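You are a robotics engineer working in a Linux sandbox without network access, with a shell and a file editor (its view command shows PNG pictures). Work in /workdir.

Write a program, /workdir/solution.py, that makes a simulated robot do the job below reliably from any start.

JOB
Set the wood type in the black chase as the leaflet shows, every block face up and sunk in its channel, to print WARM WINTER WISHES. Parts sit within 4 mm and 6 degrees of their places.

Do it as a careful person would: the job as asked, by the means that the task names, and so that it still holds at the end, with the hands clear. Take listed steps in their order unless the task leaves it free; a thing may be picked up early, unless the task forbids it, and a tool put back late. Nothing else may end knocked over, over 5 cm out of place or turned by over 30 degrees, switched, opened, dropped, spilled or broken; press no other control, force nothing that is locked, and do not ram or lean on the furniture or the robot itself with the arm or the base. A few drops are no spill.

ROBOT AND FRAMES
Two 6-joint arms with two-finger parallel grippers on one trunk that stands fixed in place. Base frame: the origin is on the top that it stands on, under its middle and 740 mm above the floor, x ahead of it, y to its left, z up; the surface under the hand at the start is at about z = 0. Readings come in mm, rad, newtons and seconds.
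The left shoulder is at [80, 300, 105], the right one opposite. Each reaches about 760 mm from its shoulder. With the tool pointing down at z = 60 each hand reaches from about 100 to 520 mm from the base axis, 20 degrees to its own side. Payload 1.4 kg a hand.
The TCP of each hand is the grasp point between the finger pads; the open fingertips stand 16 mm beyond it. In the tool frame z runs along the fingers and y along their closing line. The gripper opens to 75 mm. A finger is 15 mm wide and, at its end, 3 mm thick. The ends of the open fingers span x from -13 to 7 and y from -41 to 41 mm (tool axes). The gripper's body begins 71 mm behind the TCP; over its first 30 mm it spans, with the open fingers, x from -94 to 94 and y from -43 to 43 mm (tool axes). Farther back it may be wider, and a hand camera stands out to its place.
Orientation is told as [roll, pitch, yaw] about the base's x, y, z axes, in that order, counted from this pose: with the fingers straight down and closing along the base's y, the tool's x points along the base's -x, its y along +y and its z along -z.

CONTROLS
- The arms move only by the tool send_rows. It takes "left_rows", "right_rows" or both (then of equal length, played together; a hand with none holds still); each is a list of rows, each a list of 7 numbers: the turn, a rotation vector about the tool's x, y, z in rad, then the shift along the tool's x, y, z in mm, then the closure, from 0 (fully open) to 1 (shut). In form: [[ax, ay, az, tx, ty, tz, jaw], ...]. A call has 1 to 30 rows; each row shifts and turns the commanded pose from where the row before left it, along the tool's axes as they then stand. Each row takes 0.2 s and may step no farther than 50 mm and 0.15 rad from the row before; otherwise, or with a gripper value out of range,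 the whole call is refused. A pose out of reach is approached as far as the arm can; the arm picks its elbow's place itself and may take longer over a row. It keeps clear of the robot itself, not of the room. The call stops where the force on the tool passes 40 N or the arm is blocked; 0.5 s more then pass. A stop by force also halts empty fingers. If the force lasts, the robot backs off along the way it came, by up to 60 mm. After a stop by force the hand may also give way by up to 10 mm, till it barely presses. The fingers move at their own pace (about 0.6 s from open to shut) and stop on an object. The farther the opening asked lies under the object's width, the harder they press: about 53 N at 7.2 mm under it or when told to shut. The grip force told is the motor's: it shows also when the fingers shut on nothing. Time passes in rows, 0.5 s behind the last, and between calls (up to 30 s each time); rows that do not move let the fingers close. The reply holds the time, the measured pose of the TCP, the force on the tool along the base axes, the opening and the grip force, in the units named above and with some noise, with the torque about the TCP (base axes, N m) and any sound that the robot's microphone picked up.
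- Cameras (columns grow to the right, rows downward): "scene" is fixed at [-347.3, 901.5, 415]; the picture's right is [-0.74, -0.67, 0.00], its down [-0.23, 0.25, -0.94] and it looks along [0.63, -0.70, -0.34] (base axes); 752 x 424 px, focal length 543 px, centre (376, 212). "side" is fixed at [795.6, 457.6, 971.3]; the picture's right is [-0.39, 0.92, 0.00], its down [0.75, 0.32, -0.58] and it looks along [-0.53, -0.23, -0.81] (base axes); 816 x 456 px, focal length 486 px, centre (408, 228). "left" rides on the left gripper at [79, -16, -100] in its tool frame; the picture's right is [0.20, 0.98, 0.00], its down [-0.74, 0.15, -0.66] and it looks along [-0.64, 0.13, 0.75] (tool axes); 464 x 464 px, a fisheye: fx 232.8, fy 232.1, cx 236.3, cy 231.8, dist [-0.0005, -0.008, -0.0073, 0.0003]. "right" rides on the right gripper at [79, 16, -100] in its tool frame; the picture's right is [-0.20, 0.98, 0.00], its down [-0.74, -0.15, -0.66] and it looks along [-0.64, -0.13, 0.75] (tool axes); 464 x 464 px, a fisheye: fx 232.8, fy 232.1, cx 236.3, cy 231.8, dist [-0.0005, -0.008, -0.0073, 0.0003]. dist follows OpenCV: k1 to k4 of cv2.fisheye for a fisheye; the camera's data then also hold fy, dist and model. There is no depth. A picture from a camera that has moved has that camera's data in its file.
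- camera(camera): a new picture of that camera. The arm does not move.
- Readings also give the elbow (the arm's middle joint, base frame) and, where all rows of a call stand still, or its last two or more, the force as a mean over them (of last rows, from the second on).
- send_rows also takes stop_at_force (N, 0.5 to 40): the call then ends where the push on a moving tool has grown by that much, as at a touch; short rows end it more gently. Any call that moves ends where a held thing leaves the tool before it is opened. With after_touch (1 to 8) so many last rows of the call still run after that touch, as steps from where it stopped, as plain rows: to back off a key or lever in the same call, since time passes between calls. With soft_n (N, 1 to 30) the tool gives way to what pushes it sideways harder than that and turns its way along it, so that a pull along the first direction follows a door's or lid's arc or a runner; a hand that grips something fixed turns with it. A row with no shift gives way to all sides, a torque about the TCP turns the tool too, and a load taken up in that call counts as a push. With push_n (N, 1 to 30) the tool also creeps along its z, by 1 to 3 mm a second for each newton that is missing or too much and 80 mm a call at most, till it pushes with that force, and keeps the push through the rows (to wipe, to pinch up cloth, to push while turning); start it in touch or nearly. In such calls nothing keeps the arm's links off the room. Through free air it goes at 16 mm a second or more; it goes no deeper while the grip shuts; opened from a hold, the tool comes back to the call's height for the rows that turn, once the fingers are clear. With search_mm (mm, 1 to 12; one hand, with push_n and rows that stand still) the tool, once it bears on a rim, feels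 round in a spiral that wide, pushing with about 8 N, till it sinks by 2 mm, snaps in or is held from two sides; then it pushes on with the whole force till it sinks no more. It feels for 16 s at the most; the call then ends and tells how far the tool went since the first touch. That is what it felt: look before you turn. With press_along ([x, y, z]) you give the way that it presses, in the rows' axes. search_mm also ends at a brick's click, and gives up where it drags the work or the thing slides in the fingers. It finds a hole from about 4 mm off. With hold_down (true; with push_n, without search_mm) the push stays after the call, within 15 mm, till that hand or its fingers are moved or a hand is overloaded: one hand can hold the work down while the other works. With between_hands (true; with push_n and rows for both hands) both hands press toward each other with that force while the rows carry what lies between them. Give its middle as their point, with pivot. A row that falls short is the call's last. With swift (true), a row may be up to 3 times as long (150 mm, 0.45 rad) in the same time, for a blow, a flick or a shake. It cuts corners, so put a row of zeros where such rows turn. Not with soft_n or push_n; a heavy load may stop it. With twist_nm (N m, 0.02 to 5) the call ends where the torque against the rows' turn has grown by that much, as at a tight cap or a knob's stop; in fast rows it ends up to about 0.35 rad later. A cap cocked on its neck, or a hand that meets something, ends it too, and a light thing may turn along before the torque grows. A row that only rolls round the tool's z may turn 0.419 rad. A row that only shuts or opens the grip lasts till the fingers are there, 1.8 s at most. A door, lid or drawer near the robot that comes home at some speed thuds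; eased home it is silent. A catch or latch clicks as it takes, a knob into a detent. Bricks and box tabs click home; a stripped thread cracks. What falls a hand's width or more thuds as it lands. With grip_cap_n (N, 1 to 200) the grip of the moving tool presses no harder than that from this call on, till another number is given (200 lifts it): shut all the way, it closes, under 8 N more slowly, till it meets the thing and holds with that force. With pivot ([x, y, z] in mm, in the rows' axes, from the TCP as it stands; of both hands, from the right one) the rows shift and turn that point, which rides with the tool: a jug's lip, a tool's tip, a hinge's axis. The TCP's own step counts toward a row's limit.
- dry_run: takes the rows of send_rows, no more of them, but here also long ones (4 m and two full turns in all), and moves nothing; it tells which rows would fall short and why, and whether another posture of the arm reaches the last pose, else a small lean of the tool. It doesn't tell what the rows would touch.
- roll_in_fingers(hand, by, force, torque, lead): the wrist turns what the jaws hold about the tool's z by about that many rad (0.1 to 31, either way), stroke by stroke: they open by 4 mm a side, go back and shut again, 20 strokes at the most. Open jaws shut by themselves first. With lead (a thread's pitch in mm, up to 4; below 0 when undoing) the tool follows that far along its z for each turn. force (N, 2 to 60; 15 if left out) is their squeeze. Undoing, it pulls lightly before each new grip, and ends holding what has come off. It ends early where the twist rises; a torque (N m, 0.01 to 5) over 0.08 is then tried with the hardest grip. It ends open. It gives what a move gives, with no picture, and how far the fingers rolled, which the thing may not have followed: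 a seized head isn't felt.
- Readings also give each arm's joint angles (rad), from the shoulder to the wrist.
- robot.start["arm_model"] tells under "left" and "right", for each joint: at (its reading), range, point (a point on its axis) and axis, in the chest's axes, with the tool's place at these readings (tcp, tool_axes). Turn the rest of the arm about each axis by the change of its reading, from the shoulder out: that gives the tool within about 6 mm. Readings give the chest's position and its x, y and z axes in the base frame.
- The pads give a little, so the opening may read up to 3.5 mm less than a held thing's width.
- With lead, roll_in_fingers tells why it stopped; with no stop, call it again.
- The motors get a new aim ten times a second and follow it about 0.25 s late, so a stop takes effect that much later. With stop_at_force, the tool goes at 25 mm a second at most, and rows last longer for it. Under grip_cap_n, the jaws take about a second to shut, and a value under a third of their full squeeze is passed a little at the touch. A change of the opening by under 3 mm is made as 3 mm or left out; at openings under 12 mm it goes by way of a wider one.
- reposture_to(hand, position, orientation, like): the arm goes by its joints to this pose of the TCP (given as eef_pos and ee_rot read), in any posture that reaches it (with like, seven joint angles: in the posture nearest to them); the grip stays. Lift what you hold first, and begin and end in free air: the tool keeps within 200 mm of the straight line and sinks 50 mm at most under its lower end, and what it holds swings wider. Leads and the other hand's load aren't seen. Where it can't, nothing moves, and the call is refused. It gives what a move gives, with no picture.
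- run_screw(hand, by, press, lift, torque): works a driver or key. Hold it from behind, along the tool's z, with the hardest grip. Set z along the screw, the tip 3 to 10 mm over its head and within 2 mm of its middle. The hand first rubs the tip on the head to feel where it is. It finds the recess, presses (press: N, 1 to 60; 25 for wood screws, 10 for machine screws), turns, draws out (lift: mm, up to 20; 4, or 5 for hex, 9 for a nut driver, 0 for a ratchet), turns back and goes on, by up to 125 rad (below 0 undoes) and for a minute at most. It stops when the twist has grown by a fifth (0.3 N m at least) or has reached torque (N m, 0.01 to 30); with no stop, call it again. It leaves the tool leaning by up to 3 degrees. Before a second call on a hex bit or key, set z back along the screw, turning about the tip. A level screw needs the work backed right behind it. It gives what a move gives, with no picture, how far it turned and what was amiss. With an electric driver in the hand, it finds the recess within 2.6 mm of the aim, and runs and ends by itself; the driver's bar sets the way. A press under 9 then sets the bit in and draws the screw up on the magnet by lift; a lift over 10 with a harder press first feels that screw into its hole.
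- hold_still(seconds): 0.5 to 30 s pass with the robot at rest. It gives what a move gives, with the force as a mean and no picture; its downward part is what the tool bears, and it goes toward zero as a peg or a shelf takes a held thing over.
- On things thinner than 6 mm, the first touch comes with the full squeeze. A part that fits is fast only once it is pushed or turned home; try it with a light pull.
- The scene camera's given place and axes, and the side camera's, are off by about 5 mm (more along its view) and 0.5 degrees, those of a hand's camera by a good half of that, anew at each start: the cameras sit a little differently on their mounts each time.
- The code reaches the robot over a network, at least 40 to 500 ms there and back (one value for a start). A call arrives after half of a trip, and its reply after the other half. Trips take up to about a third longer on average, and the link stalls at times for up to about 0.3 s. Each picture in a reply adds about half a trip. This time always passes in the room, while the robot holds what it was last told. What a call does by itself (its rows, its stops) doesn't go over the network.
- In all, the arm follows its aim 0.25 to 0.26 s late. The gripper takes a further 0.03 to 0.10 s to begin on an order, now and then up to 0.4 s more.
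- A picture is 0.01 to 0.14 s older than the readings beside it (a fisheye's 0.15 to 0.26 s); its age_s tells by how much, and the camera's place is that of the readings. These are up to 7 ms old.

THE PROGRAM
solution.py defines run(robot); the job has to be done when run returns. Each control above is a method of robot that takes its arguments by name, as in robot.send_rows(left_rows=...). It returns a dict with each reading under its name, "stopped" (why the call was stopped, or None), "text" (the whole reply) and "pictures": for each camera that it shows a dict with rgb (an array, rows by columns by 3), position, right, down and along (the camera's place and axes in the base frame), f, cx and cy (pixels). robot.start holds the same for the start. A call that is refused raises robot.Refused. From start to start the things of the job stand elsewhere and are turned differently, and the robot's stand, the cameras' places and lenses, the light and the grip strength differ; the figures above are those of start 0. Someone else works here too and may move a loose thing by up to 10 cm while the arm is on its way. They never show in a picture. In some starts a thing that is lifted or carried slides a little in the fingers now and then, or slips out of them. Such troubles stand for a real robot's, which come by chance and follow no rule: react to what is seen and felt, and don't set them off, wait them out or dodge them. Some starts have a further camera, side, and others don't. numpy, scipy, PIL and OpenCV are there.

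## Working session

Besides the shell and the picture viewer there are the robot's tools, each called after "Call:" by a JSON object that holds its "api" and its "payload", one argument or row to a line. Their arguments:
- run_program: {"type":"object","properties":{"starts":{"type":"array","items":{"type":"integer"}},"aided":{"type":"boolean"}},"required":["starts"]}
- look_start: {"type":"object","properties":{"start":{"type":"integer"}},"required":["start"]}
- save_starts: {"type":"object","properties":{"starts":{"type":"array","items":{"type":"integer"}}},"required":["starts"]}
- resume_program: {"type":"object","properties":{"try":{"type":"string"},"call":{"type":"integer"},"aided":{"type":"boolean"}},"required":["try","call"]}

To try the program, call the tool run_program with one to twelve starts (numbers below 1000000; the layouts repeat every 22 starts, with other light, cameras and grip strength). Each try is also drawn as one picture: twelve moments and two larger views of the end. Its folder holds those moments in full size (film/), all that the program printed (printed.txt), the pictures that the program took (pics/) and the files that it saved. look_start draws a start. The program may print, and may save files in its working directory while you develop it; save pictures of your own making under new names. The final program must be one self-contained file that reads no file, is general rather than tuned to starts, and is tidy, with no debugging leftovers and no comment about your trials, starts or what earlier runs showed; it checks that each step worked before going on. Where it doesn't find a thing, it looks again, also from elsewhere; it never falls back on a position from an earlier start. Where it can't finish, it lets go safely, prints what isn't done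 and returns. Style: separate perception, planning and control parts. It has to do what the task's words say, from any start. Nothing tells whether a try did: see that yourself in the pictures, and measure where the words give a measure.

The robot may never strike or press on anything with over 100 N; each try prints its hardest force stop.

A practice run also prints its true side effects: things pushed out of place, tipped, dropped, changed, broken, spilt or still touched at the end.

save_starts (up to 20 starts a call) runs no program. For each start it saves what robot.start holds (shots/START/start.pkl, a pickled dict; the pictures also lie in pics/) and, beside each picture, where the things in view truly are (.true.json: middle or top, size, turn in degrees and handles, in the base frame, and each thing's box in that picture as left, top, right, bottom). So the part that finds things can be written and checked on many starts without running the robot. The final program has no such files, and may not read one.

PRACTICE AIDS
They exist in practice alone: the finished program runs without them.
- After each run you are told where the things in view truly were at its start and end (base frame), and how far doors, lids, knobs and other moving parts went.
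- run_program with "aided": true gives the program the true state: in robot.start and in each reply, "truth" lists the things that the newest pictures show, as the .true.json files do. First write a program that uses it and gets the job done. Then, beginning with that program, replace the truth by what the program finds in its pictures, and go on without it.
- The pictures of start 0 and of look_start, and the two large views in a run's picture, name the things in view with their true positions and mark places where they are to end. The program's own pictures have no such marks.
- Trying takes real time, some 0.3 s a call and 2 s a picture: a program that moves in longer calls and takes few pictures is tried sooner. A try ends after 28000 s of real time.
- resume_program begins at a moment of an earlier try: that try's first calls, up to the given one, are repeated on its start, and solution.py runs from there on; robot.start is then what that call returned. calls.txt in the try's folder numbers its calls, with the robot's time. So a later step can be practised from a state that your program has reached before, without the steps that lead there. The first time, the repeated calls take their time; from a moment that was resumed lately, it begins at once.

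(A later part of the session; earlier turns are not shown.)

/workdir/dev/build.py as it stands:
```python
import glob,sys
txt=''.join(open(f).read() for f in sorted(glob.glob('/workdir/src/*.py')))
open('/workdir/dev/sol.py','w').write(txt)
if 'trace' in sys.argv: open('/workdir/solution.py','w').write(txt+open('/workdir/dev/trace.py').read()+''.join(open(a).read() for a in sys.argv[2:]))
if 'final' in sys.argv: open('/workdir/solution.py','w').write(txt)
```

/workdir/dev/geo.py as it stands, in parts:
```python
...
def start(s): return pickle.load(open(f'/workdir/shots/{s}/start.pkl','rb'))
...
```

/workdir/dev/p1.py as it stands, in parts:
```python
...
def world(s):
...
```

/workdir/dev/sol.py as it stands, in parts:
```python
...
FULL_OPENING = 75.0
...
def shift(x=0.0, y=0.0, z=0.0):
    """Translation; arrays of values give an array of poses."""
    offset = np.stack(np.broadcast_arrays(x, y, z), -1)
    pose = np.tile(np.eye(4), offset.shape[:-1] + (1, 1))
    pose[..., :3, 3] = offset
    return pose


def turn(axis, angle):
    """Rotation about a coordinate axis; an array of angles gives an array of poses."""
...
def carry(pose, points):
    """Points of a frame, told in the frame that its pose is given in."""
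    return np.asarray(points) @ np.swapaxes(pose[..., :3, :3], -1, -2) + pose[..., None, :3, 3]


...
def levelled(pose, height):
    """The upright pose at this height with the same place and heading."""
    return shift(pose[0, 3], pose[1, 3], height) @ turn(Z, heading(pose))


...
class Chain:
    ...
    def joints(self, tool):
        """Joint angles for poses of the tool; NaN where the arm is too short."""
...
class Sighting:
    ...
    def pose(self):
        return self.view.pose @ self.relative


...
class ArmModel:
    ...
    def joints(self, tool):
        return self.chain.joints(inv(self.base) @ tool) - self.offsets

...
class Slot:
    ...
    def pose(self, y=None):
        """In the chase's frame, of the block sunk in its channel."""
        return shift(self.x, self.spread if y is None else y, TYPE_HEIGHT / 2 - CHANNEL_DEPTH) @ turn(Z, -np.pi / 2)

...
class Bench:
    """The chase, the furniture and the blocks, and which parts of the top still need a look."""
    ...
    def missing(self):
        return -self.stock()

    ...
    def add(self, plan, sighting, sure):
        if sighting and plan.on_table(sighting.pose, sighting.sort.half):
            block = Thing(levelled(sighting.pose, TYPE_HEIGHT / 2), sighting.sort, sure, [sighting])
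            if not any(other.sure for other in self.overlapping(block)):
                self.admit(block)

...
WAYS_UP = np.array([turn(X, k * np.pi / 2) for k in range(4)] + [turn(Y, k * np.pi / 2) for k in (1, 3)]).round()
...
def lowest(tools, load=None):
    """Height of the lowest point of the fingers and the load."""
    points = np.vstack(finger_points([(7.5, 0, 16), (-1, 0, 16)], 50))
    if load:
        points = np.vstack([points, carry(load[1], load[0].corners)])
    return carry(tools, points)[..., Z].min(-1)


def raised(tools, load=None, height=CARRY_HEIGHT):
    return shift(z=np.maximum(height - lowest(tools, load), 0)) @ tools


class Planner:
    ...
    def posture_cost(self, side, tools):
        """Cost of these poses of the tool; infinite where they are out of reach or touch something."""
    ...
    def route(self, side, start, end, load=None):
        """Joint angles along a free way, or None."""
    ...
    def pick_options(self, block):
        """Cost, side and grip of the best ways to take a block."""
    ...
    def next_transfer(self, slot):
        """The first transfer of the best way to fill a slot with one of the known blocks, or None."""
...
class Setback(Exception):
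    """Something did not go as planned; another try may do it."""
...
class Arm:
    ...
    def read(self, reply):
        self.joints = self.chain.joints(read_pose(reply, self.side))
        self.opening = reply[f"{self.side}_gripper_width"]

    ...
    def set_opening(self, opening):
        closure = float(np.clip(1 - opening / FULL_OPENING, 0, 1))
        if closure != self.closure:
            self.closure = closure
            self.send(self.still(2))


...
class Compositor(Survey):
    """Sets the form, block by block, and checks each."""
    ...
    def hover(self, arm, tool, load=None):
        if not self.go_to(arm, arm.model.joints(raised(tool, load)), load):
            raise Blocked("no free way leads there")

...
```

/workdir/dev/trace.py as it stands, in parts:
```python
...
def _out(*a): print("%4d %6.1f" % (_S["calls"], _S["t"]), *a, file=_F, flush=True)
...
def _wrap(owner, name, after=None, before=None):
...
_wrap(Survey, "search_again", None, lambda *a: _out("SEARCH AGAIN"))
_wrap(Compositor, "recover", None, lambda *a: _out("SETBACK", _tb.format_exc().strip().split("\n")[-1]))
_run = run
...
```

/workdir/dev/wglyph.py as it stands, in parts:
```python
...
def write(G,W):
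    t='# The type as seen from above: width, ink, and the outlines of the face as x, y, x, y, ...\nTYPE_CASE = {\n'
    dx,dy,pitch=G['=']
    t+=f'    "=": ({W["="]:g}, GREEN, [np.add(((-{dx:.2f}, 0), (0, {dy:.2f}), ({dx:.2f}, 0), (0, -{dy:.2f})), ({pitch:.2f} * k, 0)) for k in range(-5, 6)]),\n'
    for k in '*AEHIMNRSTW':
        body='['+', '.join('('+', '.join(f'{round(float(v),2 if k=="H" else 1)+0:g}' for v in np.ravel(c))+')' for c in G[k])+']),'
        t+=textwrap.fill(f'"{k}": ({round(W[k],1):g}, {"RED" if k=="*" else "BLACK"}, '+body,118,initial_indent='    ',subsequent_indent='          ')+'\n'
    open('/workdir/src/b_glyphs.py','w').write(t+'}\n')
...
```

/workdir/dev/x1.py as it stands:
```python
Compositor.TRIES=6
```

```bash
cd /workdir; cat src/i_plan.py
```

```text
# ======================================================================================
# Planning
# ======================================================================================

CARRY_HEIGHT = 40.0  # of the lowest point of the fingers and of what they hold
GRIP_HEIGHT = 10.5  # of the fingertips over the foot of a held block
ENTRY_TILT = {False: 0.13, True: 0.24}  # with which a letter, or a border, enters its channel
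ROLL = 1.12  # the lean of the hand at which a block that is let go falls onto its next side
WALLS = (1, -1)
BERTH = 9.0  # that a block gives its neighbour on its way down
OVERREACH = 4.5  # by which a block is pushed beyond where it has to meet another
FINGER_OUTLINE = np.vstack([spaced(line, 6) for line in (
    ((7.5, 1.5, 16),) + FINGER_BACK, ((-1, 1.5, 16),) + FINGER_HEEL,
    ((7.5, 0, 16), (8, 0, -20)), ((3, 1.5, 16), (-4, 5, -4), (-16, 14, -36)))])


def finger_outline(opening):
    """Points all over the lower parts of both fingers, in the tool's frame."""
    return np.vstack(finger_points(FINGER_OUTLINE, opening))


@dataclass(eq=False)
class Grip:
    """A way to take and hold a block. The poses are the tool's, in the block's frame."""
    approach: np.ndarray  # before the fingers shut; they may have to pull the block straight
    hold: np.ndarray
    width: float
    span: float  # the opening at which the fingers first touch
    site: np.ndarray  # the axes of the block as it lies: z up, y from finger to finger
    back: float  # how far the tool has to draw back along itself to be clear of the block
    cost: float
    sets: bool  # whether the block can go into a channel like this


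WAYS_UP = np.array([turn(X, k * np.pi / 2) for k in range(4)] + [turn(Y, k * np.pi / 2) for k in (1, 3)]).round()


def grips_on(block):
    return grips_for(block.sort, (block.pose @ WAYS_UP[:4 if block.sort.is_border else 6])[:, 2, Z].argmax())


@cache
def grips_for(sort, way_up):
    """The plain grips, then the awkward ones for blocks at the edge of reach or next to furniture."""
    def at_depth(pose, opening, depth):
        pose = shift(z=height / 2 - depth - carry(pose, finger_outline(opening))[:, Z].min()) @ pose
        return site @ pose, (depth + 6) / -pose[2, Z]

    plain, awkward = [], []
    for crosswise, flip, offset, tilt in product((0,) if sort.is_border else (0, 1), (0, np.pi),
                                                 (0, 25, -25, 50, -50, 70, -70) if sort.is_border else (0,),
                                                 (0, 0.15, -0.15, 0.33, -0.33, 0.5, -0.5, -0.7)):
        site = WAYS_UP[way_up] @ turn(Z, flip + crosswise * np.pi / 2).round()
        _, width, height = 2 * sort.half @ np.abs(site[:3, :3])
        depth, tool = np.clip(height - GRIP_HEIGHT, 8.5, 14), turn(Y, np.pi + tilt) @ shift(*-PINCH)
        hold, back = at_depth(shift(offset) @ tool, 0, depth)
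        cost = 4 * abs(tilt) + (offset / 40) ** 2 + 0.2 * crosswise
        sets = not (way_up or crosswise) and abs(tilt) < (0.4 if sort.is_border else 0.2) and abs(offset) < 60
        plain.append(Grip(hold, hold, width, width, site, back, cost, sets))
        for lean, skew in product((0, 0.17, -0.17, 0.33, -0.33), (0,) if sort.is_border else (0, 0.4, -0.4)):
            span = width / np.cos(skew) + 14 * abs(skew) + 10 * abs(lean)
            approach, back = at_depth(shift(offset) @ turn(Z, skew) @ turn(X, lean) @ tool, span + 12,
                                      min(height - 3.5, depth + abs(lean) * (span + 12) / 2))
            if lean or skew:
                awkward.append(Grip(approach, hold, width, span, site, back, cost + 2 + 9 * abs(lean) + 2 * abs(skew), False))
    return plain, awkward


def rolls_for(grip):
    """Leans at which a held block may be put down, each with its cost. Leaning, it comes to rest a quarter turn on."""
    _, across, up = grip.site[2, :3]
    if up > 0.5:
        return [(0, 0)]
    return [(0, 12)] + [(way * ROLL, 0) for way in (1, -1) if up < -0.5 or way * across > 0.5]


@dataclass
class Transfer:
    """One pick and place: into a slot, or onto the table for a new grip."""
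    block: Thing
    side: str
    grip: Grip
    goal: np.ndarray  # of the block
    cost: float
    slot: Slot = None
    hold: np.ndarray = None  # as it has turned out, while the block is in the fingers

    @property
    def load(self):
        return None if self.hold is None else (self.block.sort, inv(self.hold))


class Body:
    """The room that an arm takes up."""

    def __init__(self, model):
        self.model = model
        self.hand = np.array(HAND_BALLS, float) * (1, model.chain.side, 1, 1)
        self.links = {joint: np.array(balls, float) for joint, balls in LINK_BALLS.items()}
        self.posts = np.array(POSTS, float)

    def end_balls(self, load=None, finger=FINGER_BALLS):
        """The hand's balls with the fingers' and those of a load, which is a sort and its pose in the tool's frame."""
        finger = np.array(finger, float)
        fingers = [np.c_[points, finger[:, 3]] for points in finger_points(finger[:, :3], FULL_OPENING * 0.9)]
        if load:
            sort, pose = load
            points = carry(pose, spaced(np.outer((-1, 1), (max(sort.half[X] - 10, 1), 0, 0)), 20))
            fingers.append(np.insert(points, 3, sort.half[Y] + 4, 1))
        return np.vstack([self.hand] + fingers)

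    def balls(self, joints, load=None):
        """Centres and radii; those of the upper arm come first, those of the hand last."""
        frames = self.model.chain.frames(joints + self.model.offsets)
        parts = [(frames[joint], balls) for joint, balls in self.links.items()] + [(frames[-1], self.end_balls(load))]
        return (np.concatenate([carry(self.model.base @ frame, balls[:, :3]) for frame, balls in parts], -2),
                np.concatenate([balls[:, 3] for _, balls in parts]))

    def clearance(self, joints, boxes, others=np.empty((0, 4)), load=None, floor=TYPE_HEIGHT):
        """Least distance from the boxes and from other balls, and of the hand from a floor and the robot itself."""
        centres, radii = self.balls(joints, load)
        upper, hand = len(self.links[1]), sum(map(len, self.links.values()))
        gaps = [(box_distance(centres[..., 2:, :], *box) - radii[2:]).min(-1) for box in boxes]
        gaps.append((centres[..., hand:hand + len(self.hand), Z] - self.hand[:, 3]).min(-1) - floor)
        gaps.append(ball_gap(centres, radii, others[:, :3], others[:, 3]))
        gaps.append(ball_gap(centres[..., upper:, :], radii[upper:], self.posts[:, :3], self.posts[:, 3]))
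        gaps.append(ball_gap(centres[..., hand:, :], radii[hand:], centres[..., :upper, :], radii[:upper]))
        return np.min(gaps, 0)

    def shyness(self, joints):
        """About how far the hand lies beyond where the robot stops it for fear of its own body; negative before that."""
        frames = self.model.chain.frames(joints)
        guard = self.end_balls(finger=FINGER_BALLS + [(8, 25, 16, 0)])
        centres, radii = carry(frames[-1], guard[:, :3]), guard[:, 3] + 4
        radii[:len(self.hand)] += np.where(self.hand[:, X] < 0, 11, -13)
        gaps = [(box_distance(centres, *box) - radii).min(-1) for box in FOOT_BOXES]
        gaps.append(ball_gap(centres, radii, self.posts[:, :3], self.posts[:, 3]))
        gaps.append(ball_gap(centres, radii, carry(frames[1], self.links[1][:, :3]), self.links[1][:, 3] + 4))
        return -np.min(gaps, 0)


def ball_gap(centres, radii, other_centres, other_radii):
    """Least distance between two sets of balls; the first, or both, may come in many postures."""
    if other_centres.ndim == 2:
        distances = cdist(centres.reshape(-1, 3), other_centres).reshape(centres.shape[:-1] + other_radii.shape)
    else:
        distances = norm(centres[..., None, :] - other_centres[..., None, :, :], axis=-1)
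    distances -= radii[:, None] + other_radii
    return distances.min((-1, -2), initial=np.inf)


def strain(joints):
    """Cost of postures: it grows toward the joints' limits and the stretched elbow, and is infinite beyond."""
    low = np.where(np.arange(6) == 2, Chain.BEND + 0.17, Chain.LOW)
    slack = np.nan_to_num(np.minimum(joints - low, Chain.HIGH - joints), nan=-1)
    nearness = np.clip(1 - slack / (0.35, 0.35, 0.45, 0.35, 0.35, 0.35), 0, 1)
    return np.where(slack.min(-1) > 0.045, nearness ** 2 @ (1, 1, 4, 1, 1, 1), np.inf)


def lowest(tools, load=None):
    """Height of the lowest point of the fingers and the load."""
    points = np.vstack(finger_points([(7.5, 0, 16), (-1, 0, 16)], 50))
    if load:
        points = np.vstack([points, carry(load[1], load[0].corners)])
    return carry(tools, points)[..., Z].min(-1)


def raised(tools, load=None, height=CARRY_HEIGHT):
    return shift(z=np.maximum(height - lowest(tools, load), 0)) @ tools


class Planner:
    """Postures, routes and grips for one arm at a time, while the other rests."""

    MARGIN = 8.0

    def __init__(self, arms, bench):
        self.arms, self.bench = arms, bench
        self.models = {side: arm.model for side, arm in arms.items()}
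        self.bodies = {side: Body(model) for side, model in self.models.items()}
        self.stations = {side: self.upright_postures(side, (85,), (0,)) for side in arms}
        self.lookouts = {side: self.upright_postures(side, (110, 155), (0, 0.4)) for side in arms}
        self.resting = {side: arm.joints for side, arm in arms.items()}  # where each arm waits for the other
        self.failures = Counter()  # by side and grip, for the slot in hand

    def upright_postures(self, side, heights, leans):
        chain = self.models[side].chain
        azimuth, radius, roll, height, lean = (values.ravel() for values in np.meshgrid(
            np.arange(-1.8, 1.81, 0.2), np.arange(190, 541, 50), np.linspace(-1.8, 1.8, 7), heights, leans))
        tools = (shift(*chain.root[:2]) @ turn(Z, azimuth) @ shift(radius, 0, height) @ turn(Y, np.pi - lean)
                 @ turn(Z, roll) @ shift(Chain.TOOL[0, 3]))
        joints = chain.joints(tools)
        joints = joints[(strain(joints) < 1.2) & (tools[:, 0, 3] > 20)]
        return joints[self.bodies[side].shyness(joints) < -20]

    def clearance(self, side, joints, load=None, other_rests=True):
        """Least distance from anything; the other arm is taken to be at its rest, or else where it is."""
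        other = OTHER[side]
        centres, radii = self.bodies[other].balls(self.resting[other] if other_rests else self.arms[other].joints)
        return self.bodies[side].clearance(joints, self.bench.furniture, np.c_[centres, radii + 20], load)

    def barred(self, side, joints, radius):
        """Whether the hand is near a pose that the robot has refused it."""
        marks = [(0, 0, 0), (-90, 0, -80), (0, 60, -80)]
        points = carry(self.models[side].chain.tool(joints), marks)
        gaps = [norm(points - carry(pose, marks), axis=-1).max(-1) for pose in self.arms[side].barred]
        return np.min(gaps + [np.full(joints.shape[:-1], np.inf)], 0) < radius

    def posture_cost(self, side, tools):
        """Cost of these poses of the tool; infinite where they are out of reach or touch something."""
        joints = self.models[side].joints(tools)
        cost = strain(joints)
        able = np.isfinite(cost)
        gap, shyness = self.clearance(side, joints[able]), self.bodies[side].shyness(joints[able])
        free = (gap > self.MARGIN / 2) & (shyness < 15) & ~self.barred(side, joints[able], 14)
        cost[able] += np.where(free, np.clip(1 - gap / 25, 0, 1) * 2 + np.maximum(1 + shyness / 20, 0) ** 2 * 4, np.inf)
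        return cost

    # ---- Routes ----

    def leg(self, side, start, end, load):
        """The straight way in the joints, lifted where it would sag, or None if something is in the way."""
        model = self.models[side]
        path = np.linspace(start, end, int(np.abs(end - start).max() / 0.05) + 2)
        tools = model.tool(path)
        path = model.joints(raised(tools, load, min(1.5 * CARRY_HEIGHT, *lowest(tools[[0, -1]], load))))
        if not ((path > Chain.LOW) & (path < Chain.HIGH)).all():
            return None
        gaps = np.stack([self.clearance(side, path, load, False), -self.bodies[side].shyness(path)], 1)
        away = np.abs(path[:, None] - path[[0, -1]]).max(-1)
        needed = np.minimum((gaps[[0, -1]] - 2 + 20 * away[..., None]).min(1), 2 * self.MARGIN)
        barred = self.barred(side, path, np.clip(100 * away.min(1), 0, 30))
        return path if (gaps >= needed).all() and not barred.any() else None

    def route(self, side, start, end, load=None):
        """Joint angles along a free way, or None."""
        def leg(first, second):
            return self.leg(side, first, second, load)

        direct = leg(start, end)
        if direct is not None:
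            return direct
        stations = self.stations[side]
        stations = stations[self.clearance(side, stations, load, False) > 2 * self.MARGIN]
        stations = stations[np.argsort(norm(stations - start, axis=1) + norm(stations - end, axis=1))][:150]
        outward, inward = [], []
        for station in stations:
            first, last = leg(start, station), leg(station, end)
            if first is not None and last is not None:
                return np.vstack([first, last])
            outward += [first] if first is not None else []
            inward += [last] if last is not None else []
        for first, last in sorted(product(outward, inward), key=lambda pair: norm(pair[0][-1] - pair[1][0]))[:100]:
            between = leg(first[-1], last[0])
            if between is not None:
                return np.vstack([first, between, last])
        return None

    def rests(self, side):
        """Postures in which an arm is out of the other's way, the best first."""
        stations, model = self.stations[side], self.models[side]
        gap = self.bodies[side].clearance(stations, self.bench.furniture)
        centres, _ = self.bodies[side].balls(stations)
        inward = (-centres[..., Y] * model.chain.side).max(-1)
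        reach = norm(model.tool(stations)[:, :2, 3] - model.chain.root[:2], axis=1)
        cost = np.maximum(inward, -280) / 40 + reach / 100 + 0.5 * np.abs(stations[:, [0, 5]]).sum(1)
        return stations[gap > 22][np.argsort(cost[gap > 22])]

    # ---- Where to look from ----

    def prospects(self, side, points, slant=STEEP):
        """The free lookouts of an arm, and which of the points each shows well."""
        model, lookouts = self.models[side], self.lookouts[side]
        lookouts = lookouts[self.clearance(side, lookouts) > 3 * self.MARGIN]
        clear = model.clear_of_hand(FULL_OPENING)
        return lookouts, well_seen(model.camera(lookouts), model.lens, clear, points, slant, self.bench.furniture)

    # ---- Grips and transfers ----

    def reach_for(self, block, grip):
        """Cost, pose (kept off the chase) and opening with which the fingers go round a block; None if they have no room."""
        tool, top = block.pose @ grip.approach, carry(block.pose, block.sort.corners)[:, Z].max()
        boxes = [other.box for other in self.bench.blocks
                 if other is not block and box_distance(tool[:3, 3], *other.box) < 90]
        reaches = []
        for spare in (18, 12, 8):
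            points = carry(tool, finger_outline(grip.span + spare))
            lift = (np.where(self.bench.over_chase(points, 2), CHASE_TOP + 1.5, 2) - points[:, Z]).max(initial=0)
            points[:, Z] += lift
            deep_enough = top - points[:, Z].min() > (3 if block.fallen else 5)
            if deep_enough and all(box_distance(points, *box).min() > 2 for box in boxes):
                reaches.append(((18 - spare) / 10 + lift / 3, shift(z=lift) @ tool, min(grip.span + spare, FULL_OPENING)))
        return min(reaches, key=lambda reach: reach[0], default=None)

    def site_costs(self, side, tools):
        """Cost of going down to these poses of the tool and up again."""
        return self.posture_cost(side, np.stack([tools, shift(z=CARRY_HEIGHT) @ tools])).max(0)

    def rolling_costs(self, side, block, tools):
        """Likewise for a leaning hand, which comes down lower than the blocks stand."""
        boxes = [other.box for other in self.bench.blocks if other is not block] + [self.bench.chase_box]
        joints = self.models[side].joints(np.stack([tools, tools @ shift(z=-25)]))
        cost = self.site_costs(side, shift(z=TYPE_HEIGHT + 10) @ tools) + strain(joints).max(0)
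        able = np.isfinite(cost)
        gap = self.bodies[side].clearance(joints[:, able], boxes + self.bench.furniture, floor=-3).min(0)
        cost[able] += np.where(gap > 6, np.clip(1 - gap / 15, 0, 1) * 2, np.inf)
        return cost

    def pick_options(self, block):
        """Cost, side and grip of the best ways to take a block."""
        options = []
        for grips in grips_on(block):
            for side in self.models:
                costs = self.site_costs(side, block.pose @ np.array([grip.approach for grip in grips]))
                costs += [grip.cost + 3 * self.failures[side, grip] for grip in grips]
                for i in np.argsort(costs)[:min(30, np.isfinite(costs).sum())]:
                    reach = self.reach_for(block, grips[i])
                    options += [(costs[i] + reach[0], side, grips[i])] if reach else []
            if any(cost < 6 for cost, _, _ in options):
                break
        return sorted(options, key=lambda option: option[0])

    def entry_costs(self, side, slot, turned, hold):
        """Cost of entering a slot with the block tilted toward either wall."""
        poses = [[entry_pose(slot, turned, wall, 0, slot.spread, foot, ENTRY_TILT[slot.sort.is_border], 0)
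                  for foot in (-4, 15)] for wall in WALLS]
        return self.posture_cost(side, self.bench.chase.pose @ np.array(poses) @ hold).max(1)

    def set_options(self, slot):
        """Cost, side, grip and the block's pose of each way to fill a slot."""
        options = []
        turns = (False, True) if slot.sort.name in EITHER_WAY_UP else (False,)
        for side, grip, turned in product(self.models, grips_for(slot.sort, 0)[0], turns):
            pose = self.bench.chase.pose @ slot.pose() @ turn(Z, np.pi * turned)
            cost = self.site_costs(side, pose @ grip.hold) if grip.sets else np.inf
            if np.isfinite(cost):
                cost += self.entry_costs(side, slot, turned, grip.hold).min() / 2 + grip.cost
                options += [(cost, side, grip, pose)] if np.isfinite(cost) else []
        return sorted(options, key=lambda option: option[0])

    def free_spots(self, block):
        """Poses on the bare table with room round them for this block and the fingers."""
        bench, sort = self.bench, block.sort
        known = bench.bare | (box_distance(bench.cells, *block.box) < 25)
        poses = (shift(*bench.cells[known, :2].T, TYPE_HEIGHT / 2)[:, None] @ turn(Z, np.radians(np.arange(0, 360, 15))))
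        poses = poses.reshape(-1, 4, 4)
        spine = carry(poses, spaced(np.outer((-1, 1), (max(sort.half[X] - 15, 1), 0, 0)), 20))
        boxes = [other.box for other in bench.blocks if other is not block] + [bench.chase_box] + bench.furniture
        room = np.min([box_distance(spine, *box).min(-1) for box in boxes], 0) - sort.half[Y]
        unknown = cKDTree(bench.cells[~known, :2]).query(spine[..., :2])[0].min(-1)
        good = (room > 20) & (unknown > Bench.CELL * 0.7) & (spine[..., X].min(-1) > 60)
        return poses[good], np.clip(1 - room[good] / 45, 0, 1) * 2

    def regrip(self, block, picks, sets):
        """The best transfer to a spot from which the block can be taken for its slot, or None."""
        spots, crowding = self.free_spots(block)
        crowding = crowding + norm((spots - self.bench.chase.pose)[:, :2, 3], axis=1) / 400
        best = None
        for (pick_cost, side, grip), (set_cost, next_side, next_grip, _) in product(picks, sets):
            base = pick_cost + set_cost + 3 + 0.5 * (side != next_side)
            rough = (strain(self.models[side].joints(spots @ grip.hold)) + crowding
                     + strain(self.models[next_side].joints(spots @ next_grip.hold)))
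            order = np.argsort(rough)[:300]
            order = order[base + rough[order] < (best.cost if best else np.inf)]
            if len(order):
                costs = (base + crowding[order] + self.site_costs(side, spots[order] @ grip.hold)
                         + self.site_costs(next_side, spots[order] @ next_grip.hold))
                if costs.min() < (best.cost if best else np.inf):
                    best = Transfer(block, side, grip, spots[order[costs.argmin()]], costs.min())
        return best

    def aside(self, block, picks):
        """The best transfer of a block to a free spot near it, rolled on toward face up if need be, or None."""
        spots, crowding = self.free_spots(block)
        rough, best = crowding + norm((spots - block.pose)[:, :2, 3], axis=1) / 200, None
        for pick_cost, side, grip in picks:
            for lean, lean_cost in rolls_for(grip):
                lying = turn(X, lean) @ inv(grip.site)
                goals = spots @ shift(z=-TYPE_HEIGHT / 2 - carry(lying, block.sort.corners)[:, Z].min()) @ lying
                costs = pick_cost + lean_cost + rough
                bound = costs + strain(self.models[side].joints(goals @ grip.hold))
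                order = np.argsort(bound)[:min(800, (bound < (best.cost if best else np.inf)).sum())]
                if len(order):
                    tools = goals[order] @ grip.hold
                    costs = costs[order] + (self.rolling_costs(side, block, tools) if lean else self.site_costs(side, tools))
                    if costs.min() < (best.cost if best else np.inf):
                        best = Transfer(block, side, grip, goals[order[costs.argmin()]], costs.min())
        return best

    def next_transfer(self, slot):
        """The first transfer of the best way to fill a slot with one of the known blocks, or None."""
        sets, transfers, strays = self.set_options(slot), [], self.bench.strays
        if strays and (len(strays) > 1 or strays[0].fallen or strays[0].sort is not slot.sort):
            asides = (self.aside(block, self.pick_options(block)[:24]) for block in strays[::-1])
            return next(filter(None, asides), None)
        for block in strays or self.bench.loose:
            if block.sure and block.sort is slot.sort:
                picks = self.pick_options(block)
                direct = [Transfer(block, side, grip, pose, pick_cost + set_cost, slot)
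                          for (pick_cost, side, grip), (set_cost, set_side, set_grip, pose) in product(picks, sets)
                          if side == set_side and grip is set_grip]
                if min((transfer.cost for transfer in direct), default=np.inf) > 4:
                    direct.append(self.regrip(block, best_of_each_side(picks), best_of_each_side(sets)))
                transfers += filter(None, direct)
        return min(transfers, key=lambda transfer: transfer.cost, default=None)


def best_of_each_side(options, count=3):
    return [option for side in OTHER for option in [option for option in options if option[1] == side][:count]]


def entry_pose(slot, turned, wall, across, along, foot, tilt, pitch):
    """A block's pose in the chase's frame on its way into a channel.

    It is tilted toward one wall (+1 or -1, along x) and pitched toward the -y end. Its lowest corner lies so far
    across, toward that wall, from where it is to end, and so high above the chase's top.
    """
    half = slot.sort.half
    return (shift(slot.x + wall * (half[Y] + across), along - half[X], foot) @ turn(X, pitch) @ turn(Y, wall * tilt)
            @ shift(-wall * half[Y], half[X], half[Z]) @ turn(Z, np.pi * turned - np.pi / 2))


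def entry_moves(slot, beside):
    """The ways over the channel, down to it, into it and along it, as across, along, foot, tilt, pitch.

    The free stretch of the channel begins at beside. The block dips its lower edge into the channel, slides to the
    wall and straightens along it, so that it finds its way although the arm is less exact than the channel's play.
    A block that fills its channel first feels for the -y end, or for its neighbour there.
    """
    tilt, start, snug = ENTRY_TILT[slot.sort.is_border], beside + slot.sort.half[X] + BERTH, slot.packed - OVERREACH
    pitch, along = 0.04 * slot.sort.is_border, snug + 1.5 if slot.closes_line else start
    over = [(-4, start, 22, tilt / 2, pitch), (-4, start, 17, tilt, pitch), (-4, start, 15, tilt, pitch)]
    down = [(-4, start, foot, tilt, pitch) for foot in (9, 4, 2)]
    dip = [(-4, start, foot, tilt, pitch) for foot in (-2, -5, -5) if slot.sort.is_border]
    foot = -5 if slot.sort.is_border else 2
    dip += [(-4, y, foot, tilt, pitch) for y in np.r_[np.linspace(start, along, 4)[1:], along] if slot.closes_line]
    dip.append((-4, along, min(foot, -2), tilt, pitch / 2))
    sink = [(across, along, foot, tilt * part, 0) for across, foot, part in (
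        (-4, -5, 1), (-4, -6, 1), (-4, -6, 1), (0, -6, 1), (3.5, -6, 1), (3.5, -6, 1), (3.5, -6, 0.6), (3.5, -6, 0.3),
        (3.5, -6, 0), (2.5, -7.5, 0), (1.5, -8.5, 0), (0, -9, 0))]
    ends = [slot.spread] if slot.closes_line else [*np.linspace(along, snug, 4)[1:], snug, slot.packed - 1]
    return over, down, dip + sink, [(0, end, -9, 0, 0) for end in ends]
```

```bash
cd /workdir; cat src/j_control.py; cat dev/p1.py; cat dev/x3.py; cat dev/lg.sh
```

```text
# ======================================================================================
# Control
# ======================================================================================

class Setback(Exception):
    """Something did not go as planned; another try may do it."""


class Blocked(Setback):
    """A move was not begun, as its way is not free."""


class Jammed(Setback):
    """Something is in the way in a channel."""


FINGERS_DOWN = np.diag([-1.0, 1.0, -1.0])  # the tool's axes when its orientation reads zero


def read_pose(reply, side):
    pose = shift(*reply[f"{side}_eef_pos"])
    pose[:3, :3] = Rotation.from_euler("xyz", reply[f"{side}_ee_rot"]).as_matrix() @ FINGERS_DOWN
    return pose


class Lead:
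    """How far each joint's command has to lie ahead of its reading, for sag and friction; learnt from the moves."""

    FRICTION = np.array([3.5, 13, 8, 9, 8, 7]) * 1e-3
    SCATTER = 0.003

    def __init__(self, chain):
        self.chain = chain
        self.information = np.tile(np.diag(1 / np.square([0.006, 0.01, 0.003, 0.002])), (6, 1, 1))
        self.evidence = self.information[:, 2] * self.FRICTION[:, None]

    def terms(self, joints, pulling):
        twists = self.chain.twists(joints)
        lever = (twists[:3].T + np.cross(twists[3:].T, self.chain.tool(joints)[:3, 3]))[:, Z] / 300
        return np.stack([np.ones(6), lever, pulling, pulling * lever], 1)

    def needed(self, joints, pulling):
        weights = np.linalg.solve(self.information, self.evidence[..., None])[..., 0]
        return (weights * self.terms(joints, pulling)).sum(1)

    def learn(self, command, joints, pulling, moved):
        terms = self.terms(joints, pulling) * moved[:, None] / self.SCATTER
        self.information += terms[:, :, None] * terms[:, None]
        self.evidence += terms * (command - joints)[:, None] / self.SCATTER


class Arm:
    """One arm with its gripper and camera. Joint angles are those that the arm reads, poses are true ones."""

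    ROW_SHIFT, ROW_TURN, ROWS_A_CALL = 48.0, 0.145, 30
    LEAST_MOVE = 0.0015  # of a joint
    GREATEST_MISS = (0.02, 0.045, 0.045, 0.045, 0.045, 0.03)  # that sag and friction account for

    def __init__(self, robot, side):
        self.robot, self.side = robot, side
        self.model = ArmModel(side, robot.start["pictures"][side], read_pose(robot.start, side))
        self.chain = self.model.chain
        self.lead = Lead(self.chain)
        self.closure = 0.0
        self.barred = []  # poses, as read, that the robot has refused
        self.read(robot.start)
        self.command, self.pulling = self.joints.copy(), np.zeros(6)

    def read(self, reply):
        self.joints = self.chain.joints(read_pose(reply, self.side))
        self.opening = reply[f"{self.side}_gripper_width"]

    @property
    def tool(self):
        return self.model.tool(self.joints)

    def look(self):
        return self.model.view(self.robot.camera(camera=self.side)["pictures"][self.side], self.opening)

    def anchor(self):
        """Rows are steps from the pose last commanded: make sure which that is. Only in free air."""
        pose = self.chain.tool(self.command)
        angles = Rotation.from_matrix(pose[:3, :3] @ FINGERS_DOWN).as_euler("xyz")
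        try:
            self.read(self.robot.reposture_to(hand=self.side, position=pose[:3, 3].tolist(), orientation=angles.tolist()))
        except self.robot.Refused:
            self.guess_command()

    def guess_command(self):
        self.pulling = np.zeros(6)
        self.command = self.joints + self.lead.needed(self.joints, self.pulling)

    def rows(self, poses):
        return [[*np.roll(to_step(inv(a) @ b), 3).tolist(), self.closure] for a, b in zip(poses, poses[1:])]

    def still(self, count):
        return [[0.0] * 6 + [self.closure]] * count

    def rehearse(self, poses):
        """Ask the robot whether it would go through these commanded poses."""
        poses = poses[np.unique(np.linspace(0, len(poses) - 1, self.ROWS_A_CALL + 1).round().astype(int))]
        try:
            verdict = self.robot.dry_run(**{f"{self.side}_rows": self.rows(poses)})["text"]
        except self.robot.Refused as refusal:
            raise Blocked("the way is too long") from refusal
        short = re.findall(r"\d+", verdict.split("(")[0]) if "fall short" in verdict else []
        if short and (int(short[0]) > 1 or int(short[-1]) == len(poses) - 1):
            self.barred += [poses[int(row)] for row in short]
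            raise Blocked(f"the {self.side} arm would come too near the robot itself")

    def send(self, rows):
        for first in range(0, len(rows), self.ROWS_A_CALL):
            reply = self.robot.send_rows(**{f"{self.side}_rows": rows[first:first + self.ROWS_A_CALL]})
            self.read(reply)
            if reply["stopped"] or "out of reach" in reply["text"]:
                self.guess_command()
                raise Setback(f"the {self.side} arm stopped short: {reply['stopped'] or 'out of reach'}")

    def follow(self, path, rest=1, touches=False):
        """Lead the joints through these angles, a row or more for each, and rest; whether they got about there."""
        if not np.isfinite(path).all():
            raise Setback(f"the {self.side} arm is too short for that")
        command, pulling, reached, travelled = self.command, self.pulling, self.joints, np.zeros(6)
        poses = [self.chain.tool(command)]
        for joints in path:
            moves = np.abs(joints - reached) > self.LEAST_MOVE
            before, pulling = pulling, np.where(moves, np.sign(joints - reached), pulling)
            travelled = travelled * (pulling == before) + moves * np.abs(joints - reached)
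            ahead = np.clip(joints + self.lead.needed(joints, pulling), Chain.LOW + 0.003, Chain.HIGH - 0.003)
            command, reached = np.where(moves, ahead, command), np.where(moves, joints, reached)
            first, last = poses[-1], self.chain.tool(command)
            step = to_step(inv(first) @ last)
            count = int(max(norm(step[:3]) / self.ROW_SHIFT, norm(step[3:]) / self.ROW_TURN)) + 1
            poses += [blend(first, last, part) for part in np.linspace(0, 1, count + 1)[1:]]
        if not touches:
            self.rehearse(np.array(poses))
        self.command, self.pulling = command, pulling
        self.send(self.rows(poses) + self.still(rest))
        arrived = (np.abs(self.joints - path[-1]) < self.GREATEST_MISS).all()
        if arrived and not touches:
            self.lead.learn(command, self.joints, pulling, travelled > 0.015)
        return arrived

    def travel(self, path):
        """Go along a finely spaced way through free air at a brisk pace, easing in and out."""
        tools = self.chain.tool(path)
        turns = Rotation.from_matrix(tools[:, :3, :3])
        effort = np.maximum(norm(np.diff(tools[:, :3, 3], axis=0), axis=1) / 40,
                            (turns[:-1].inv() * turns[1:]).magnitude() / 0.125)
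        effort = np.r_[0, np.cumsum(effort + 1e-9)]
        count = int(effort[-1]) + 1
        marks = np.unique(np.r_[0.35, np.arange(1, count + 1), count - 0.45, count - 0.12]) * effort[-1] / count
        if not self.follow(np.stack([np.interp(marks, effort, angles) for angles in path.T], 1), rest=2):
            self.anchor()

    def move(self, tools, **how):
        self.follow(self.model.joints(np.array(tools)), **how)

    def glide(self, tool, step=9.0, **how):
        """Go straight to a pose."""
        start = self.tool
        count = int(norm((tool - start)[:3, 3]) / step) + 1
        self.move([blend(start, tool, part) for part in np.r_[np.arange(1, count), count - 0.3, count] / count], **how)

    def miss(self, tool, tolerance):
        """How far the tool is off a pose, as a vector; if that is much, once it has stopped creeping."""
        for _ in range(4):
            before = self.tool
            if norm((before - tool)[:3, 3]) > tolerance:
                self.send(self.still(1))
            if norm((self.tool - before)[:3, 3]) < 1:
                break
        return (self.tool - tool)[:3, 3]

    def settle(self, tool, tolerance, tries=3, free=False):
        """Correct what is left of a move, more boldly in free air; gives the miss that remains."""
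        goal = aim = self.model.joints(tool)
        for _ in range(tries):
            if norm(self.miss(tool, tolerance)) <= tolerance:
                break
            reach = 0.06 if free else 0.02
            aim = aim + 0.4 * np.clip(goal - self.joints, -reach, reach)
            self.follow([aim], touches=True)
            tolerance += 0.4
        return (self.tool - tool)[:3, 3]

    def set_opening(self, opening):
        closure = float(np.clip(1 - opening / FULL_OPENING, 0, 1))
        if closure != self.closure:
            self.closure = closure
            self.send(self.still(2))
import geo,pickle,time,sys
from sol import *
np.set_printoptions(linewidth=200,suppress=True,precision=2)
def read_pose(rd,h):
    T=shift(*rd[h+'_eef_pos']); T[:3,:3]=Rotation.from_euler('xyz',rd[h+'_ee_rot']).as_matrix()@np.diag([-1,1,-1]); return T
C=pickle.load(open('chase_xy.pkl','rb'))
def world(s):
    st=geo.start(s); models={h:ArmModel(h,st['pictures'][h],read_pose(st,h)) for h in('left','right')}
    class S: pose=shift(C[s][0],C[s][1],15.7)
    b=Bench(S); b.leaflet=levelled(b.chase.pose,0)@shift(172); b.furnish()
    for t in geo.truth(s):
        n=t['name']; n='=' if 'border' in n else '*' if 'star' in n else n.split()[1].upper() if n.startswith('letter') else None
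        if n: b.blocks.append(Thing(shift(*t['centre'][:2],11.5)@turn(Z,np.radians(t['yaw'])),SORTS[n]))
    b.bare[:]=True
    class A: pass
    arms={}
    for h in models: a=A(); a.model=models[h]; a.joints=models[h].chain.joints(read_pose(st,h)); a.barred=[]; arms[h]=a
    P=Planner(arms,b)
    for h in models:
        R=P.rests(h)
        while P.route(h,arms[h].joints,R[0]) is None: R=R[norm(R[:,:3]-R[0,:3],axis=1)>0.3]
        P.resting[h]=arms[h].joints=R[0]
    return st,models,b,P
if __name__=='__main__':
  for s in map(int,sys.argv[1:]):
    st,models,b,P=world(s); t=time.time(); out=[]
    for slot in b.slots:
        if not any(k.sort is slot.sort for k in b.loose):
            out.append(slot.sort.name.lower()+('' if P.set_options(slot) else '[NOSET]')); continue
        txt=slot.sort.name
        for _ in range(3):
            T=P.next_transfer(slot)
            if T is None: txt+='[NONE %d %s]'%(len(P.set_options(slot)),[(k.pose[:2,3].round().tolist(),len(P.pick_options(k))) for k in b.loose if k.sort is slot.sort]); break
            load=(slot.sort,inv(T.grip.hold)); m=models[T.side]
            q0,q1=(m.joints(raised(p@T.grip.hold,load)) for p in(T.block.pose@T.grip.approach@inv(T.grip.hold),T.goal))
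            if P.route(T.side,P.resting[T.side],q0) is None or P.route(T.side,q0,q1,load) is None: txt+='[NOROUTE %s %s %s %s]'%(P.route(T.side,P.resting[T.side],q0) is None,q0,q1,m.tool(np.array([q0,q1]))[:,:3,3].round().tolist())
            sh=max(P.bodies[T.side].shyness(m.joints(np.array([raised(x),x]))).max() for x in (T.block.pose@T.grip.approach,T.goal@T.grip.hold))
            txt+=T.side[0]+('%.0f'%T.cost if T.cost>7 else '')+('{%d}'%sh if sh>-12 else ''); T.block.pose=T.goal
            if T.slot: slot.block=T.block; break
        out.append(txt)
    print(s,round(C[s][1]),[models[h].tool(P.resting[h])[:2,3].round().tolist() for h in models],' '.join(out),round(time.time()-t))


# practice: set some blocks, then drop others on purpose and look at them
def _dump(s, tag, place, block):
    pts = place + np.array([(0, 0, 0), (25, 0, 0), (-25, 0, 0), (0, 25, 0), (0, -25, 0)])
    calls = [v.call for v in s.views_around(pts, 4)]
    b = s.bench
    _D.append(("drop", tag, block.sort.name, place, calls, b.chase.pose, b.leaflet, [(k.sort.name, k.pose) for k in b.blocks]))
def _views_around(self, points, count):
    middle, taken = points.mean(0), []
    for side in (self.active, OTHER[self.active]):
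        lookouts, seen = self.planner.prospects(side, points, 1.3)
        rays = self.models[side].camera(lookouts)[:, :3, 3] - middle
        costs = np.where(seen.all(1), norm(rays, axis=1), np.inf)
        rays /= norm(rays, axis=1, keepdims=True)
        for _ in range(count + 4):
            alike = np.max([rays @ ray for ray in taken] + [np.zeros(len(rays))], 0)
            total = np.where(alike < 0.93, costs + 500 * alike + 10 * norm(lookouts - self.arms[side].joints, axis=1), np.inf)
            if len(taken) == count or not np.isfinite(total).any(): break
            best = total.argmin(); costs[norm(lookouts - lookouts[best], axis=1) < 0.3] = np.inf
            if self.go_to(self.call_on(side), lookouts[best]):
                taken.append(rays[best]); yield self.arms[side].look()
Survey.views_around = _views_around
def _set_form(s):
    b = s.bench; rng = np.random.default_rng(int(abs(b.chase.pose[1, 3]) * 10))
    n = (0, 2, 5, 8, 11, 13)[int(abs(s.arms["left"].robot.start["left_eef_pos"][2]) * 10) % 6]
    _out("FILL", n)
    for slot in b.slots[:n]: s.fill(slot)
    places = [carry(b.chase.pose, [(x, y, 10)])[0] for x, y in ((55, -55), (-55, 55), (55, 55), (-55, -55))]
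    done = 0
    for k in sorted(b.loose, key=lambda k: (not k.sort.is_border, rng.random())):
        if done >= 8 or not k.sure or k not in b.blocks: continue
        opts = s.planner.pick_options(k)
        if not opts or opts[0][0] > 3: continue
        _, side, grip = opts[0]; on = bool(places) and (done % 2 == 0)
        goal = shift(*(places[0][:2] + rng.normal(0, 12, 2)), 11.5) if on else None
        T = Transfer(k, side, grip, None, 0)
        try:
            arm = s.call_on(side)
            if not s.locate(arm, k, grip): continue
            s.pick_up(arm, T)
            hold = T.hold
            if on:
                tools = raised(goal @ turn(Z, rng.uniform(0, 6.3, 60)) @ turn(X, rng.uniform(-.35, .35, 60)) @ turn(Y, rng.uniform(-.6, .6, 60) * (not k.sort.is_border)) @ hold, T.load)
            else:
                tools = raised(k.pose @ turn(X, rng.uniform(.4, .8, 60) * rng.choice((-1, 1), 60)) @ turn(Y, rng.uniform(-.7, .7, 60) * (not k.sort.is_border)) @ hold, T.load)
            tools = tools[s.planner.posture_cost(side, tools) < 2]
            if not len(tools): s.recover(T); continue
            s.hover(arm, tools[0], T.load)
            place = (arm.tool @ inv(hold))[:3, 3] * (1, 1, 0) + (0, 0, 25 if on else 12)
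            arm.set_opening(FULL_OPENING); T.hold = None
            b.blocks.remove(k); done += 1
            if on: places.pop(0)
            _out("DROPPED", k.sort.name, on, place)
            _dump(s, on, place, k)
        except Setback as e:
            s.recover(T)
Compositor.set_form = _set_form
#!/bin/bash
# usage: lg.sh rundir [from_call] [to_call] [grep -v pattern]
awk -v a=${2:-0} -v b=${3:-99999} '($1+0>=a && $1+0<=b) || $1!~/^[0-9]+$/' $(ls -d /workdir/runs/$1* | awk "{print length, \$0}" | sort -n | head -1 | cut -d" " -f2)/log.txt | grep -v "${4:-ZZZZ}" | sed 's/np.float[0-9]*//g; s/array//g; s/  */ /g' | cut -c1-${W:-200}
```

```bash
cd /workdir/dev; python3 build.py; cat > p2.py <<'EOF'
import p1,sys,time
from sol import *
np.set_printoptions(linewidth=200,suppress=True,precision=2)
def _p(T): return "(%.0f %.0f %.0f | %.0f %.0f %.0f)" % (*T[:3, 3], *np.degrees(Rotation.from_matrix(T[:3, :3]).as_euler("xyz")))
rng=np.random.default_rng(0)
for s in map(int,sys.argv[1:]):
    for trial in range(4):
        st,models,b,P=p1.world(s)
        ks=[k for k in b.blocks if k.sort.is_border==(trial==0)]
        if not ks: continue
        k=ks[rng.integers(len(ks))]
        way=rng.integers(1,4 if k.sort.is_border else 6)
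        lying=inv(WAYS_UP[way]); k.pose=k.pose@shift(z=-11.5-carry(lying,k.sort.corners)[:,Z].min())@lying; k.fallen=True
        t=time.time(); txt='%d %s way %d %s:'%(s,k.sort.name,way,_p(k.pose))
        for step in range(4):
            T=P.next_transfer(b.slots[0])
            if T is None: txt+=' NONE picks=%d'%len(P.pick_options(k)); break
            m=models[T.side]; load=(k.sort,inv(T.grip.hold))
            q0,q1=(m.joints(raised(p@T.grip.hold,load)) for p in(T.block.pose@T.grip.approach@inv(T.grip.hold),T.goal))
            r=P.route(T.side,P.resting[T.side],q0) is not None, P.route(T.side,q0,q1,load) is not None
            tool=T.goal@T.grip.hold
            txt+='\n     %s cost %.1f goal %s tool %s routes %s lowest %.1f'%(T.side[0],T.cost,_p(T.goal),_p(tool),r,lowest(tool))
            up=(T.goal@WAYS_UP)[:,2,Z].argmax()
            new=T.goal@WAYS_UP[up]; new=levelled(new,0)@inv(WAYS_UP[up]); k.pose=shift(z=-carry(new,k.sort.corners)[:,Z].min())@new
            txt+=' -> way %d'%up
            if up==0: break
        print(txt,round(time.time()-t,1))
EOF
python3 p2.py 0 2 4 8 11
```

```text
0 = way 2 (554 -57 12 | 180 0 -165):
     r cost 3.8 goal (557 -50 13 | 116 0 -165) tool (510 -78 20 | 115 8 178) routes (True, True) lowest -10.3 -> way 3
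     r cost 4.0 goal (557 -50 14 | 26 0 -165) tool (510 -79 22 | 115 8 178) routes (True, True) lowest -8.4 -> way 0 3.5
0 I way 2 (156 11 12 | 180 0 41):
     l cost 0.1 goal (137 -10 20 | -116 0 150) tool (145 1 27 | -116 0 150) routes (True, True) lowest -2.6 -> way 1
     l cost 0.0 goal (137 -10 18 | -26 0 150) tool (146 4 26 | -116 0 150) routes (True, True) lowest -3.4 -> way 0 3.0
0 M way 1 (155 391 17 | -90 0 106):
     l cost 5.3 goal (77 570 18 | -26 0 60) tool (92 562 26 | 116 0 -120) routes (True, True) lowest -3.4 -> way 0 1.0
0 W way 1 (216 -87 17 | -90 0 107):
     r cost 0.1 goal (217 -70 18 | -26 0 15) tool (222 -86 26 | 116 0 -165) routes (True, True) lowest -3.4 -> way 0 1.2
2 = way 3 (441 146 8 | 90 0 -95):
     l cost 0.8 goal (473 168 14 | 26 0 60) tool (461 176 21 | -116 0 -120) routes (True, True) lowest -8.4 -> way 0 1.4
2 T way 5 (143 -160 14 | -163 90 0):
     l cost 1.8 goal (153 -152 17 | 0 26 -75) tool (146 -137 25 | -115 8 -148) routes (True, True) lowest -5.6 -> way 0 1.0
2 I way 4 (364 -456 8 | 172 -90 0):
     r cost 0.7 goal (373 -452 14 | 0 -26 -135) tool (364 -463 21 | 116 0 135) routes (True, True) lowest -8.9 -> way 0 1.2
2 I way 4 (151 35 8 | 99 -90 0):
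     r cost 1.8 goal (153 168 14 | 0 -26 -120) tool (147 155 21 | 116 0 150) routes (True, True) lowest -8.9 -> way 0 1.5
4 = way 2 (370 -323 12 | 180 0 -18):
     r cost 0.9 goal (397 -338 13 | -116 0 -30) tool (391 -350 19 | 116 0 150) routes (True, True) lowest -10.3 -> way 1
     r cost 0.4 goal (397 -338 14 | -26 0 -30) tool (391 -351 21 | 116 0 150) routes (True, True) lowest -8.4 -> way 0 3.0
4 I way 5 (539 -223 8 | 130 90 0):
     r cost 19.0 goal (497 -278 8 | 105 90 0) tool (496 -281 23 | 180 -9 75) routes (True, True) lowest 7.5 -> way 5
     r cost 1.4 goal (557 -298 14 | 0 26 -0) tool (542 -299 21 | -116 4 -82) routes (True, True) lowest -8.9 -> way 0 1.6
4 R way 5 (441 273 14 | 83 90 0):
     l cost 2.3 goal (377 182 17 | 0 26 -90) tool (378 197 24 | -116 0 -180) routes (True, True) lowest -5.6 -> way 0 1.0
4 T way 1 (159 -280 17 | -90 0 -29):
     r cost 4.1 goal (237 -478 18 | -26 0 -90) tool (220 -481 26 | 116 -4 98) routes (True, True) lowest -3.4 -> way 0 0.8
8 = way 3 (446 99 8 | 90 0 -85):
     l cost 1.1 goal (449 98 14 | 26 0 75) tool (434 101 21 | -116 4 -97) routes (True, True) lowest -8.4 -> way 0 1.3
8 I way 1 (201 -346 17 | -90 0 -26):
     r cost 3.5 goal (149 -522 18 | -26 0 -105) tool (132 -520 26 | 116 -4 83) routes (True, True) lowest -3.4 -> way 0 1.2
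8 E way 4 (213 59 13 | 15 -90 0):
     l cost 0.7 goal (149 18 16 | 0 -26 60) tool (157 29 23 | -116 0 150) routes (True, True) lowest -6.9 -> way 0 1.1
8 R way 1 (262 165 17 | -90 0 116):
     l cost 1.5 goal (149 98 18 | -26 0 135) tool (162 109 26 | -116 0 135) routes (True, True) lowest -3.4 -> way 0 1.0
11 = way 3 (446 237 8 | 90 0 120):
     l cost 0.5 goal (473 248 14 | 26 0 135) tool (464 237 21 | 116 0 135) routes (True, True) lowest -8.4 -> way 0 1.3
11 * way 3 (288 -309 17 | 90 0 8):
     r cost 1.2 goal (173 -512 18 | 26 0 -30) tool (182 -498 26 | -116 0 150) routes (True, True) lowest -3.4 -> way 0 1.0
11 W way 2 (346 -358 12 | 180 0 72):
     r cost 0.1 goal (353 -372 20 | -116 0 -60) tool (342 -380 27 | 116 0 120) routes (True, True) lowest -2.6 -> way 1
     r cost 0.0 goal (353 -372 18 | -26 0 -45) tool (342 -385 26 | 116 0 135) routes (True, True) lowest -3.4 -> way 0 2.3
11 W way 3 (341 154 17 | 90 0 -100):
     l cost 0.2 goal (373 168 18 | 26 0 105) tool (357 163 26 | 116 0 105) routes (True, True) lowest -3.4 -> way 0 1.1<sys>:0: UserWarning: Gimbal lock detected. Setting third angle to zero since it is not possible to uniquely determine all angles.
```

```bash
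cd /workdir/dev; PYTHONPATH=. python3 - <<'EOF'
s=open('trace.py').read()
s=s.replace('''_wrap(Compositor, "recover"''','''_wrap(Survey, "hunt", None, lambda s, p: _out("HUNT", p.round(), "missing", "".join(k.name * n for k, n in s.bench.missing().items())))
def _ff(r, b, views, place):
    _out("FALLEN", r and (r.sort.name, _p(r.pose)), "cpu", round(_tm.process_time() - _S["c0"], 1))
    _D.append(("hunt", [v.call for v in views], place, r and (r.sort.name, r.pose), b.chase.pose, b.leaflet, [(k.sort.name, k.pose, k.sure) for k in b.blocks]))
_wrap(Bench, "find_fallen", _ff, lambda *a: _S.update(c0=_tm.process_time()))
_wrap(_G, "fit_stray", lambda r, e, sort, *a: _out("  stray", sort.name, round(r[0], 2), _p(r[1])))
_wrap(Compositor, "look_anew", None, lambda *a: _out("LOOK ANEW"))
_wrap(Compositor, "recover"''')
open('trace.py','w').write(s)
EOF
echo 'Compositor.TRIES=20' > x1.py
cat > x6.py <<'EOF'


# practice: drop blocks on purpose, and let the real recovery deal with it
_pick = Compositor.pick_up
_SAB = dict(done=set(), n=0)
def _sabotage(s, arm, T):
    _pick(s, arm, T)
    b, k = s.bench, T.block
    i = next(i for i, slot in enumerate(b.slots) if slot.block is None)
    seed = int(abs(arm.robot.start["left_eef_pos"][2]) * 10)
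    if i in _SAB["done"] or k.fallen or i not in _AT: return
    _SAB["done"].add(i); rng = np.random.default_rng(seed + i)
    kind = _KINDS[(seed + len(_SAB["done"])) % len(_KINDS)]
    hold = T.hold
    if kind == "chase":
        tools = raised(shift(*(b.chase.pose @ b.slots[i].pose())[:2, 3] + rng.normal(0, 20, 2), 11.5) @ turn(Z, rng.uniform(0, 6.3, 90)) @ turn(X, rng.uniform(-.35, .35, 90)) @ turn(Y, rng.uniform(-.6, .6, 90) * (not k.sort.is_border)) @ hold, T.load)
    else:
        tools = raised(k.pose @ turn(X, rng.uniform(.7, 1.1, 90) * rng.choice((-1, 1), 90)) @ turn(Y, rng.uniform(-.9, .9, 90) * (not k.sort.is_border)) @ hold, T.load, 40 if kind == "toss" else 75)
    tools = tools[s.planner.posture_cost(arm.side, tools) < 2]
    if not len(tools): return
    s.hover(arm, tools[0], T.load)
    arm.set_opening(FULL_OPENING); arm.set_opening(0)
    _out("DROPPED", k.sort.name, kind, (arm.tool @ inv(hold))[:3, 3].round())
    raise Setback("sabotage")
Compositor.pick_up = _sabotage
_AT, _KINDS = (0, 2, 3, 4), ("toss", "chase", "high")
_init = Bench.__init__
def _few(b, x): _init(b, x); b.few = True
_work = Compositor.work_on
def _work_on(s, slot):
    if s.bench.slots.index(slot) > max(_AT): raise Setback("enough")
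    return _work(s, slot)
Compositor.work_on = _work_on
EOF
python3 build.py trace x1.py x6.py; cd ..; python3 -c "import solution"; rm -f log.txt
```

```text
(no output)
```

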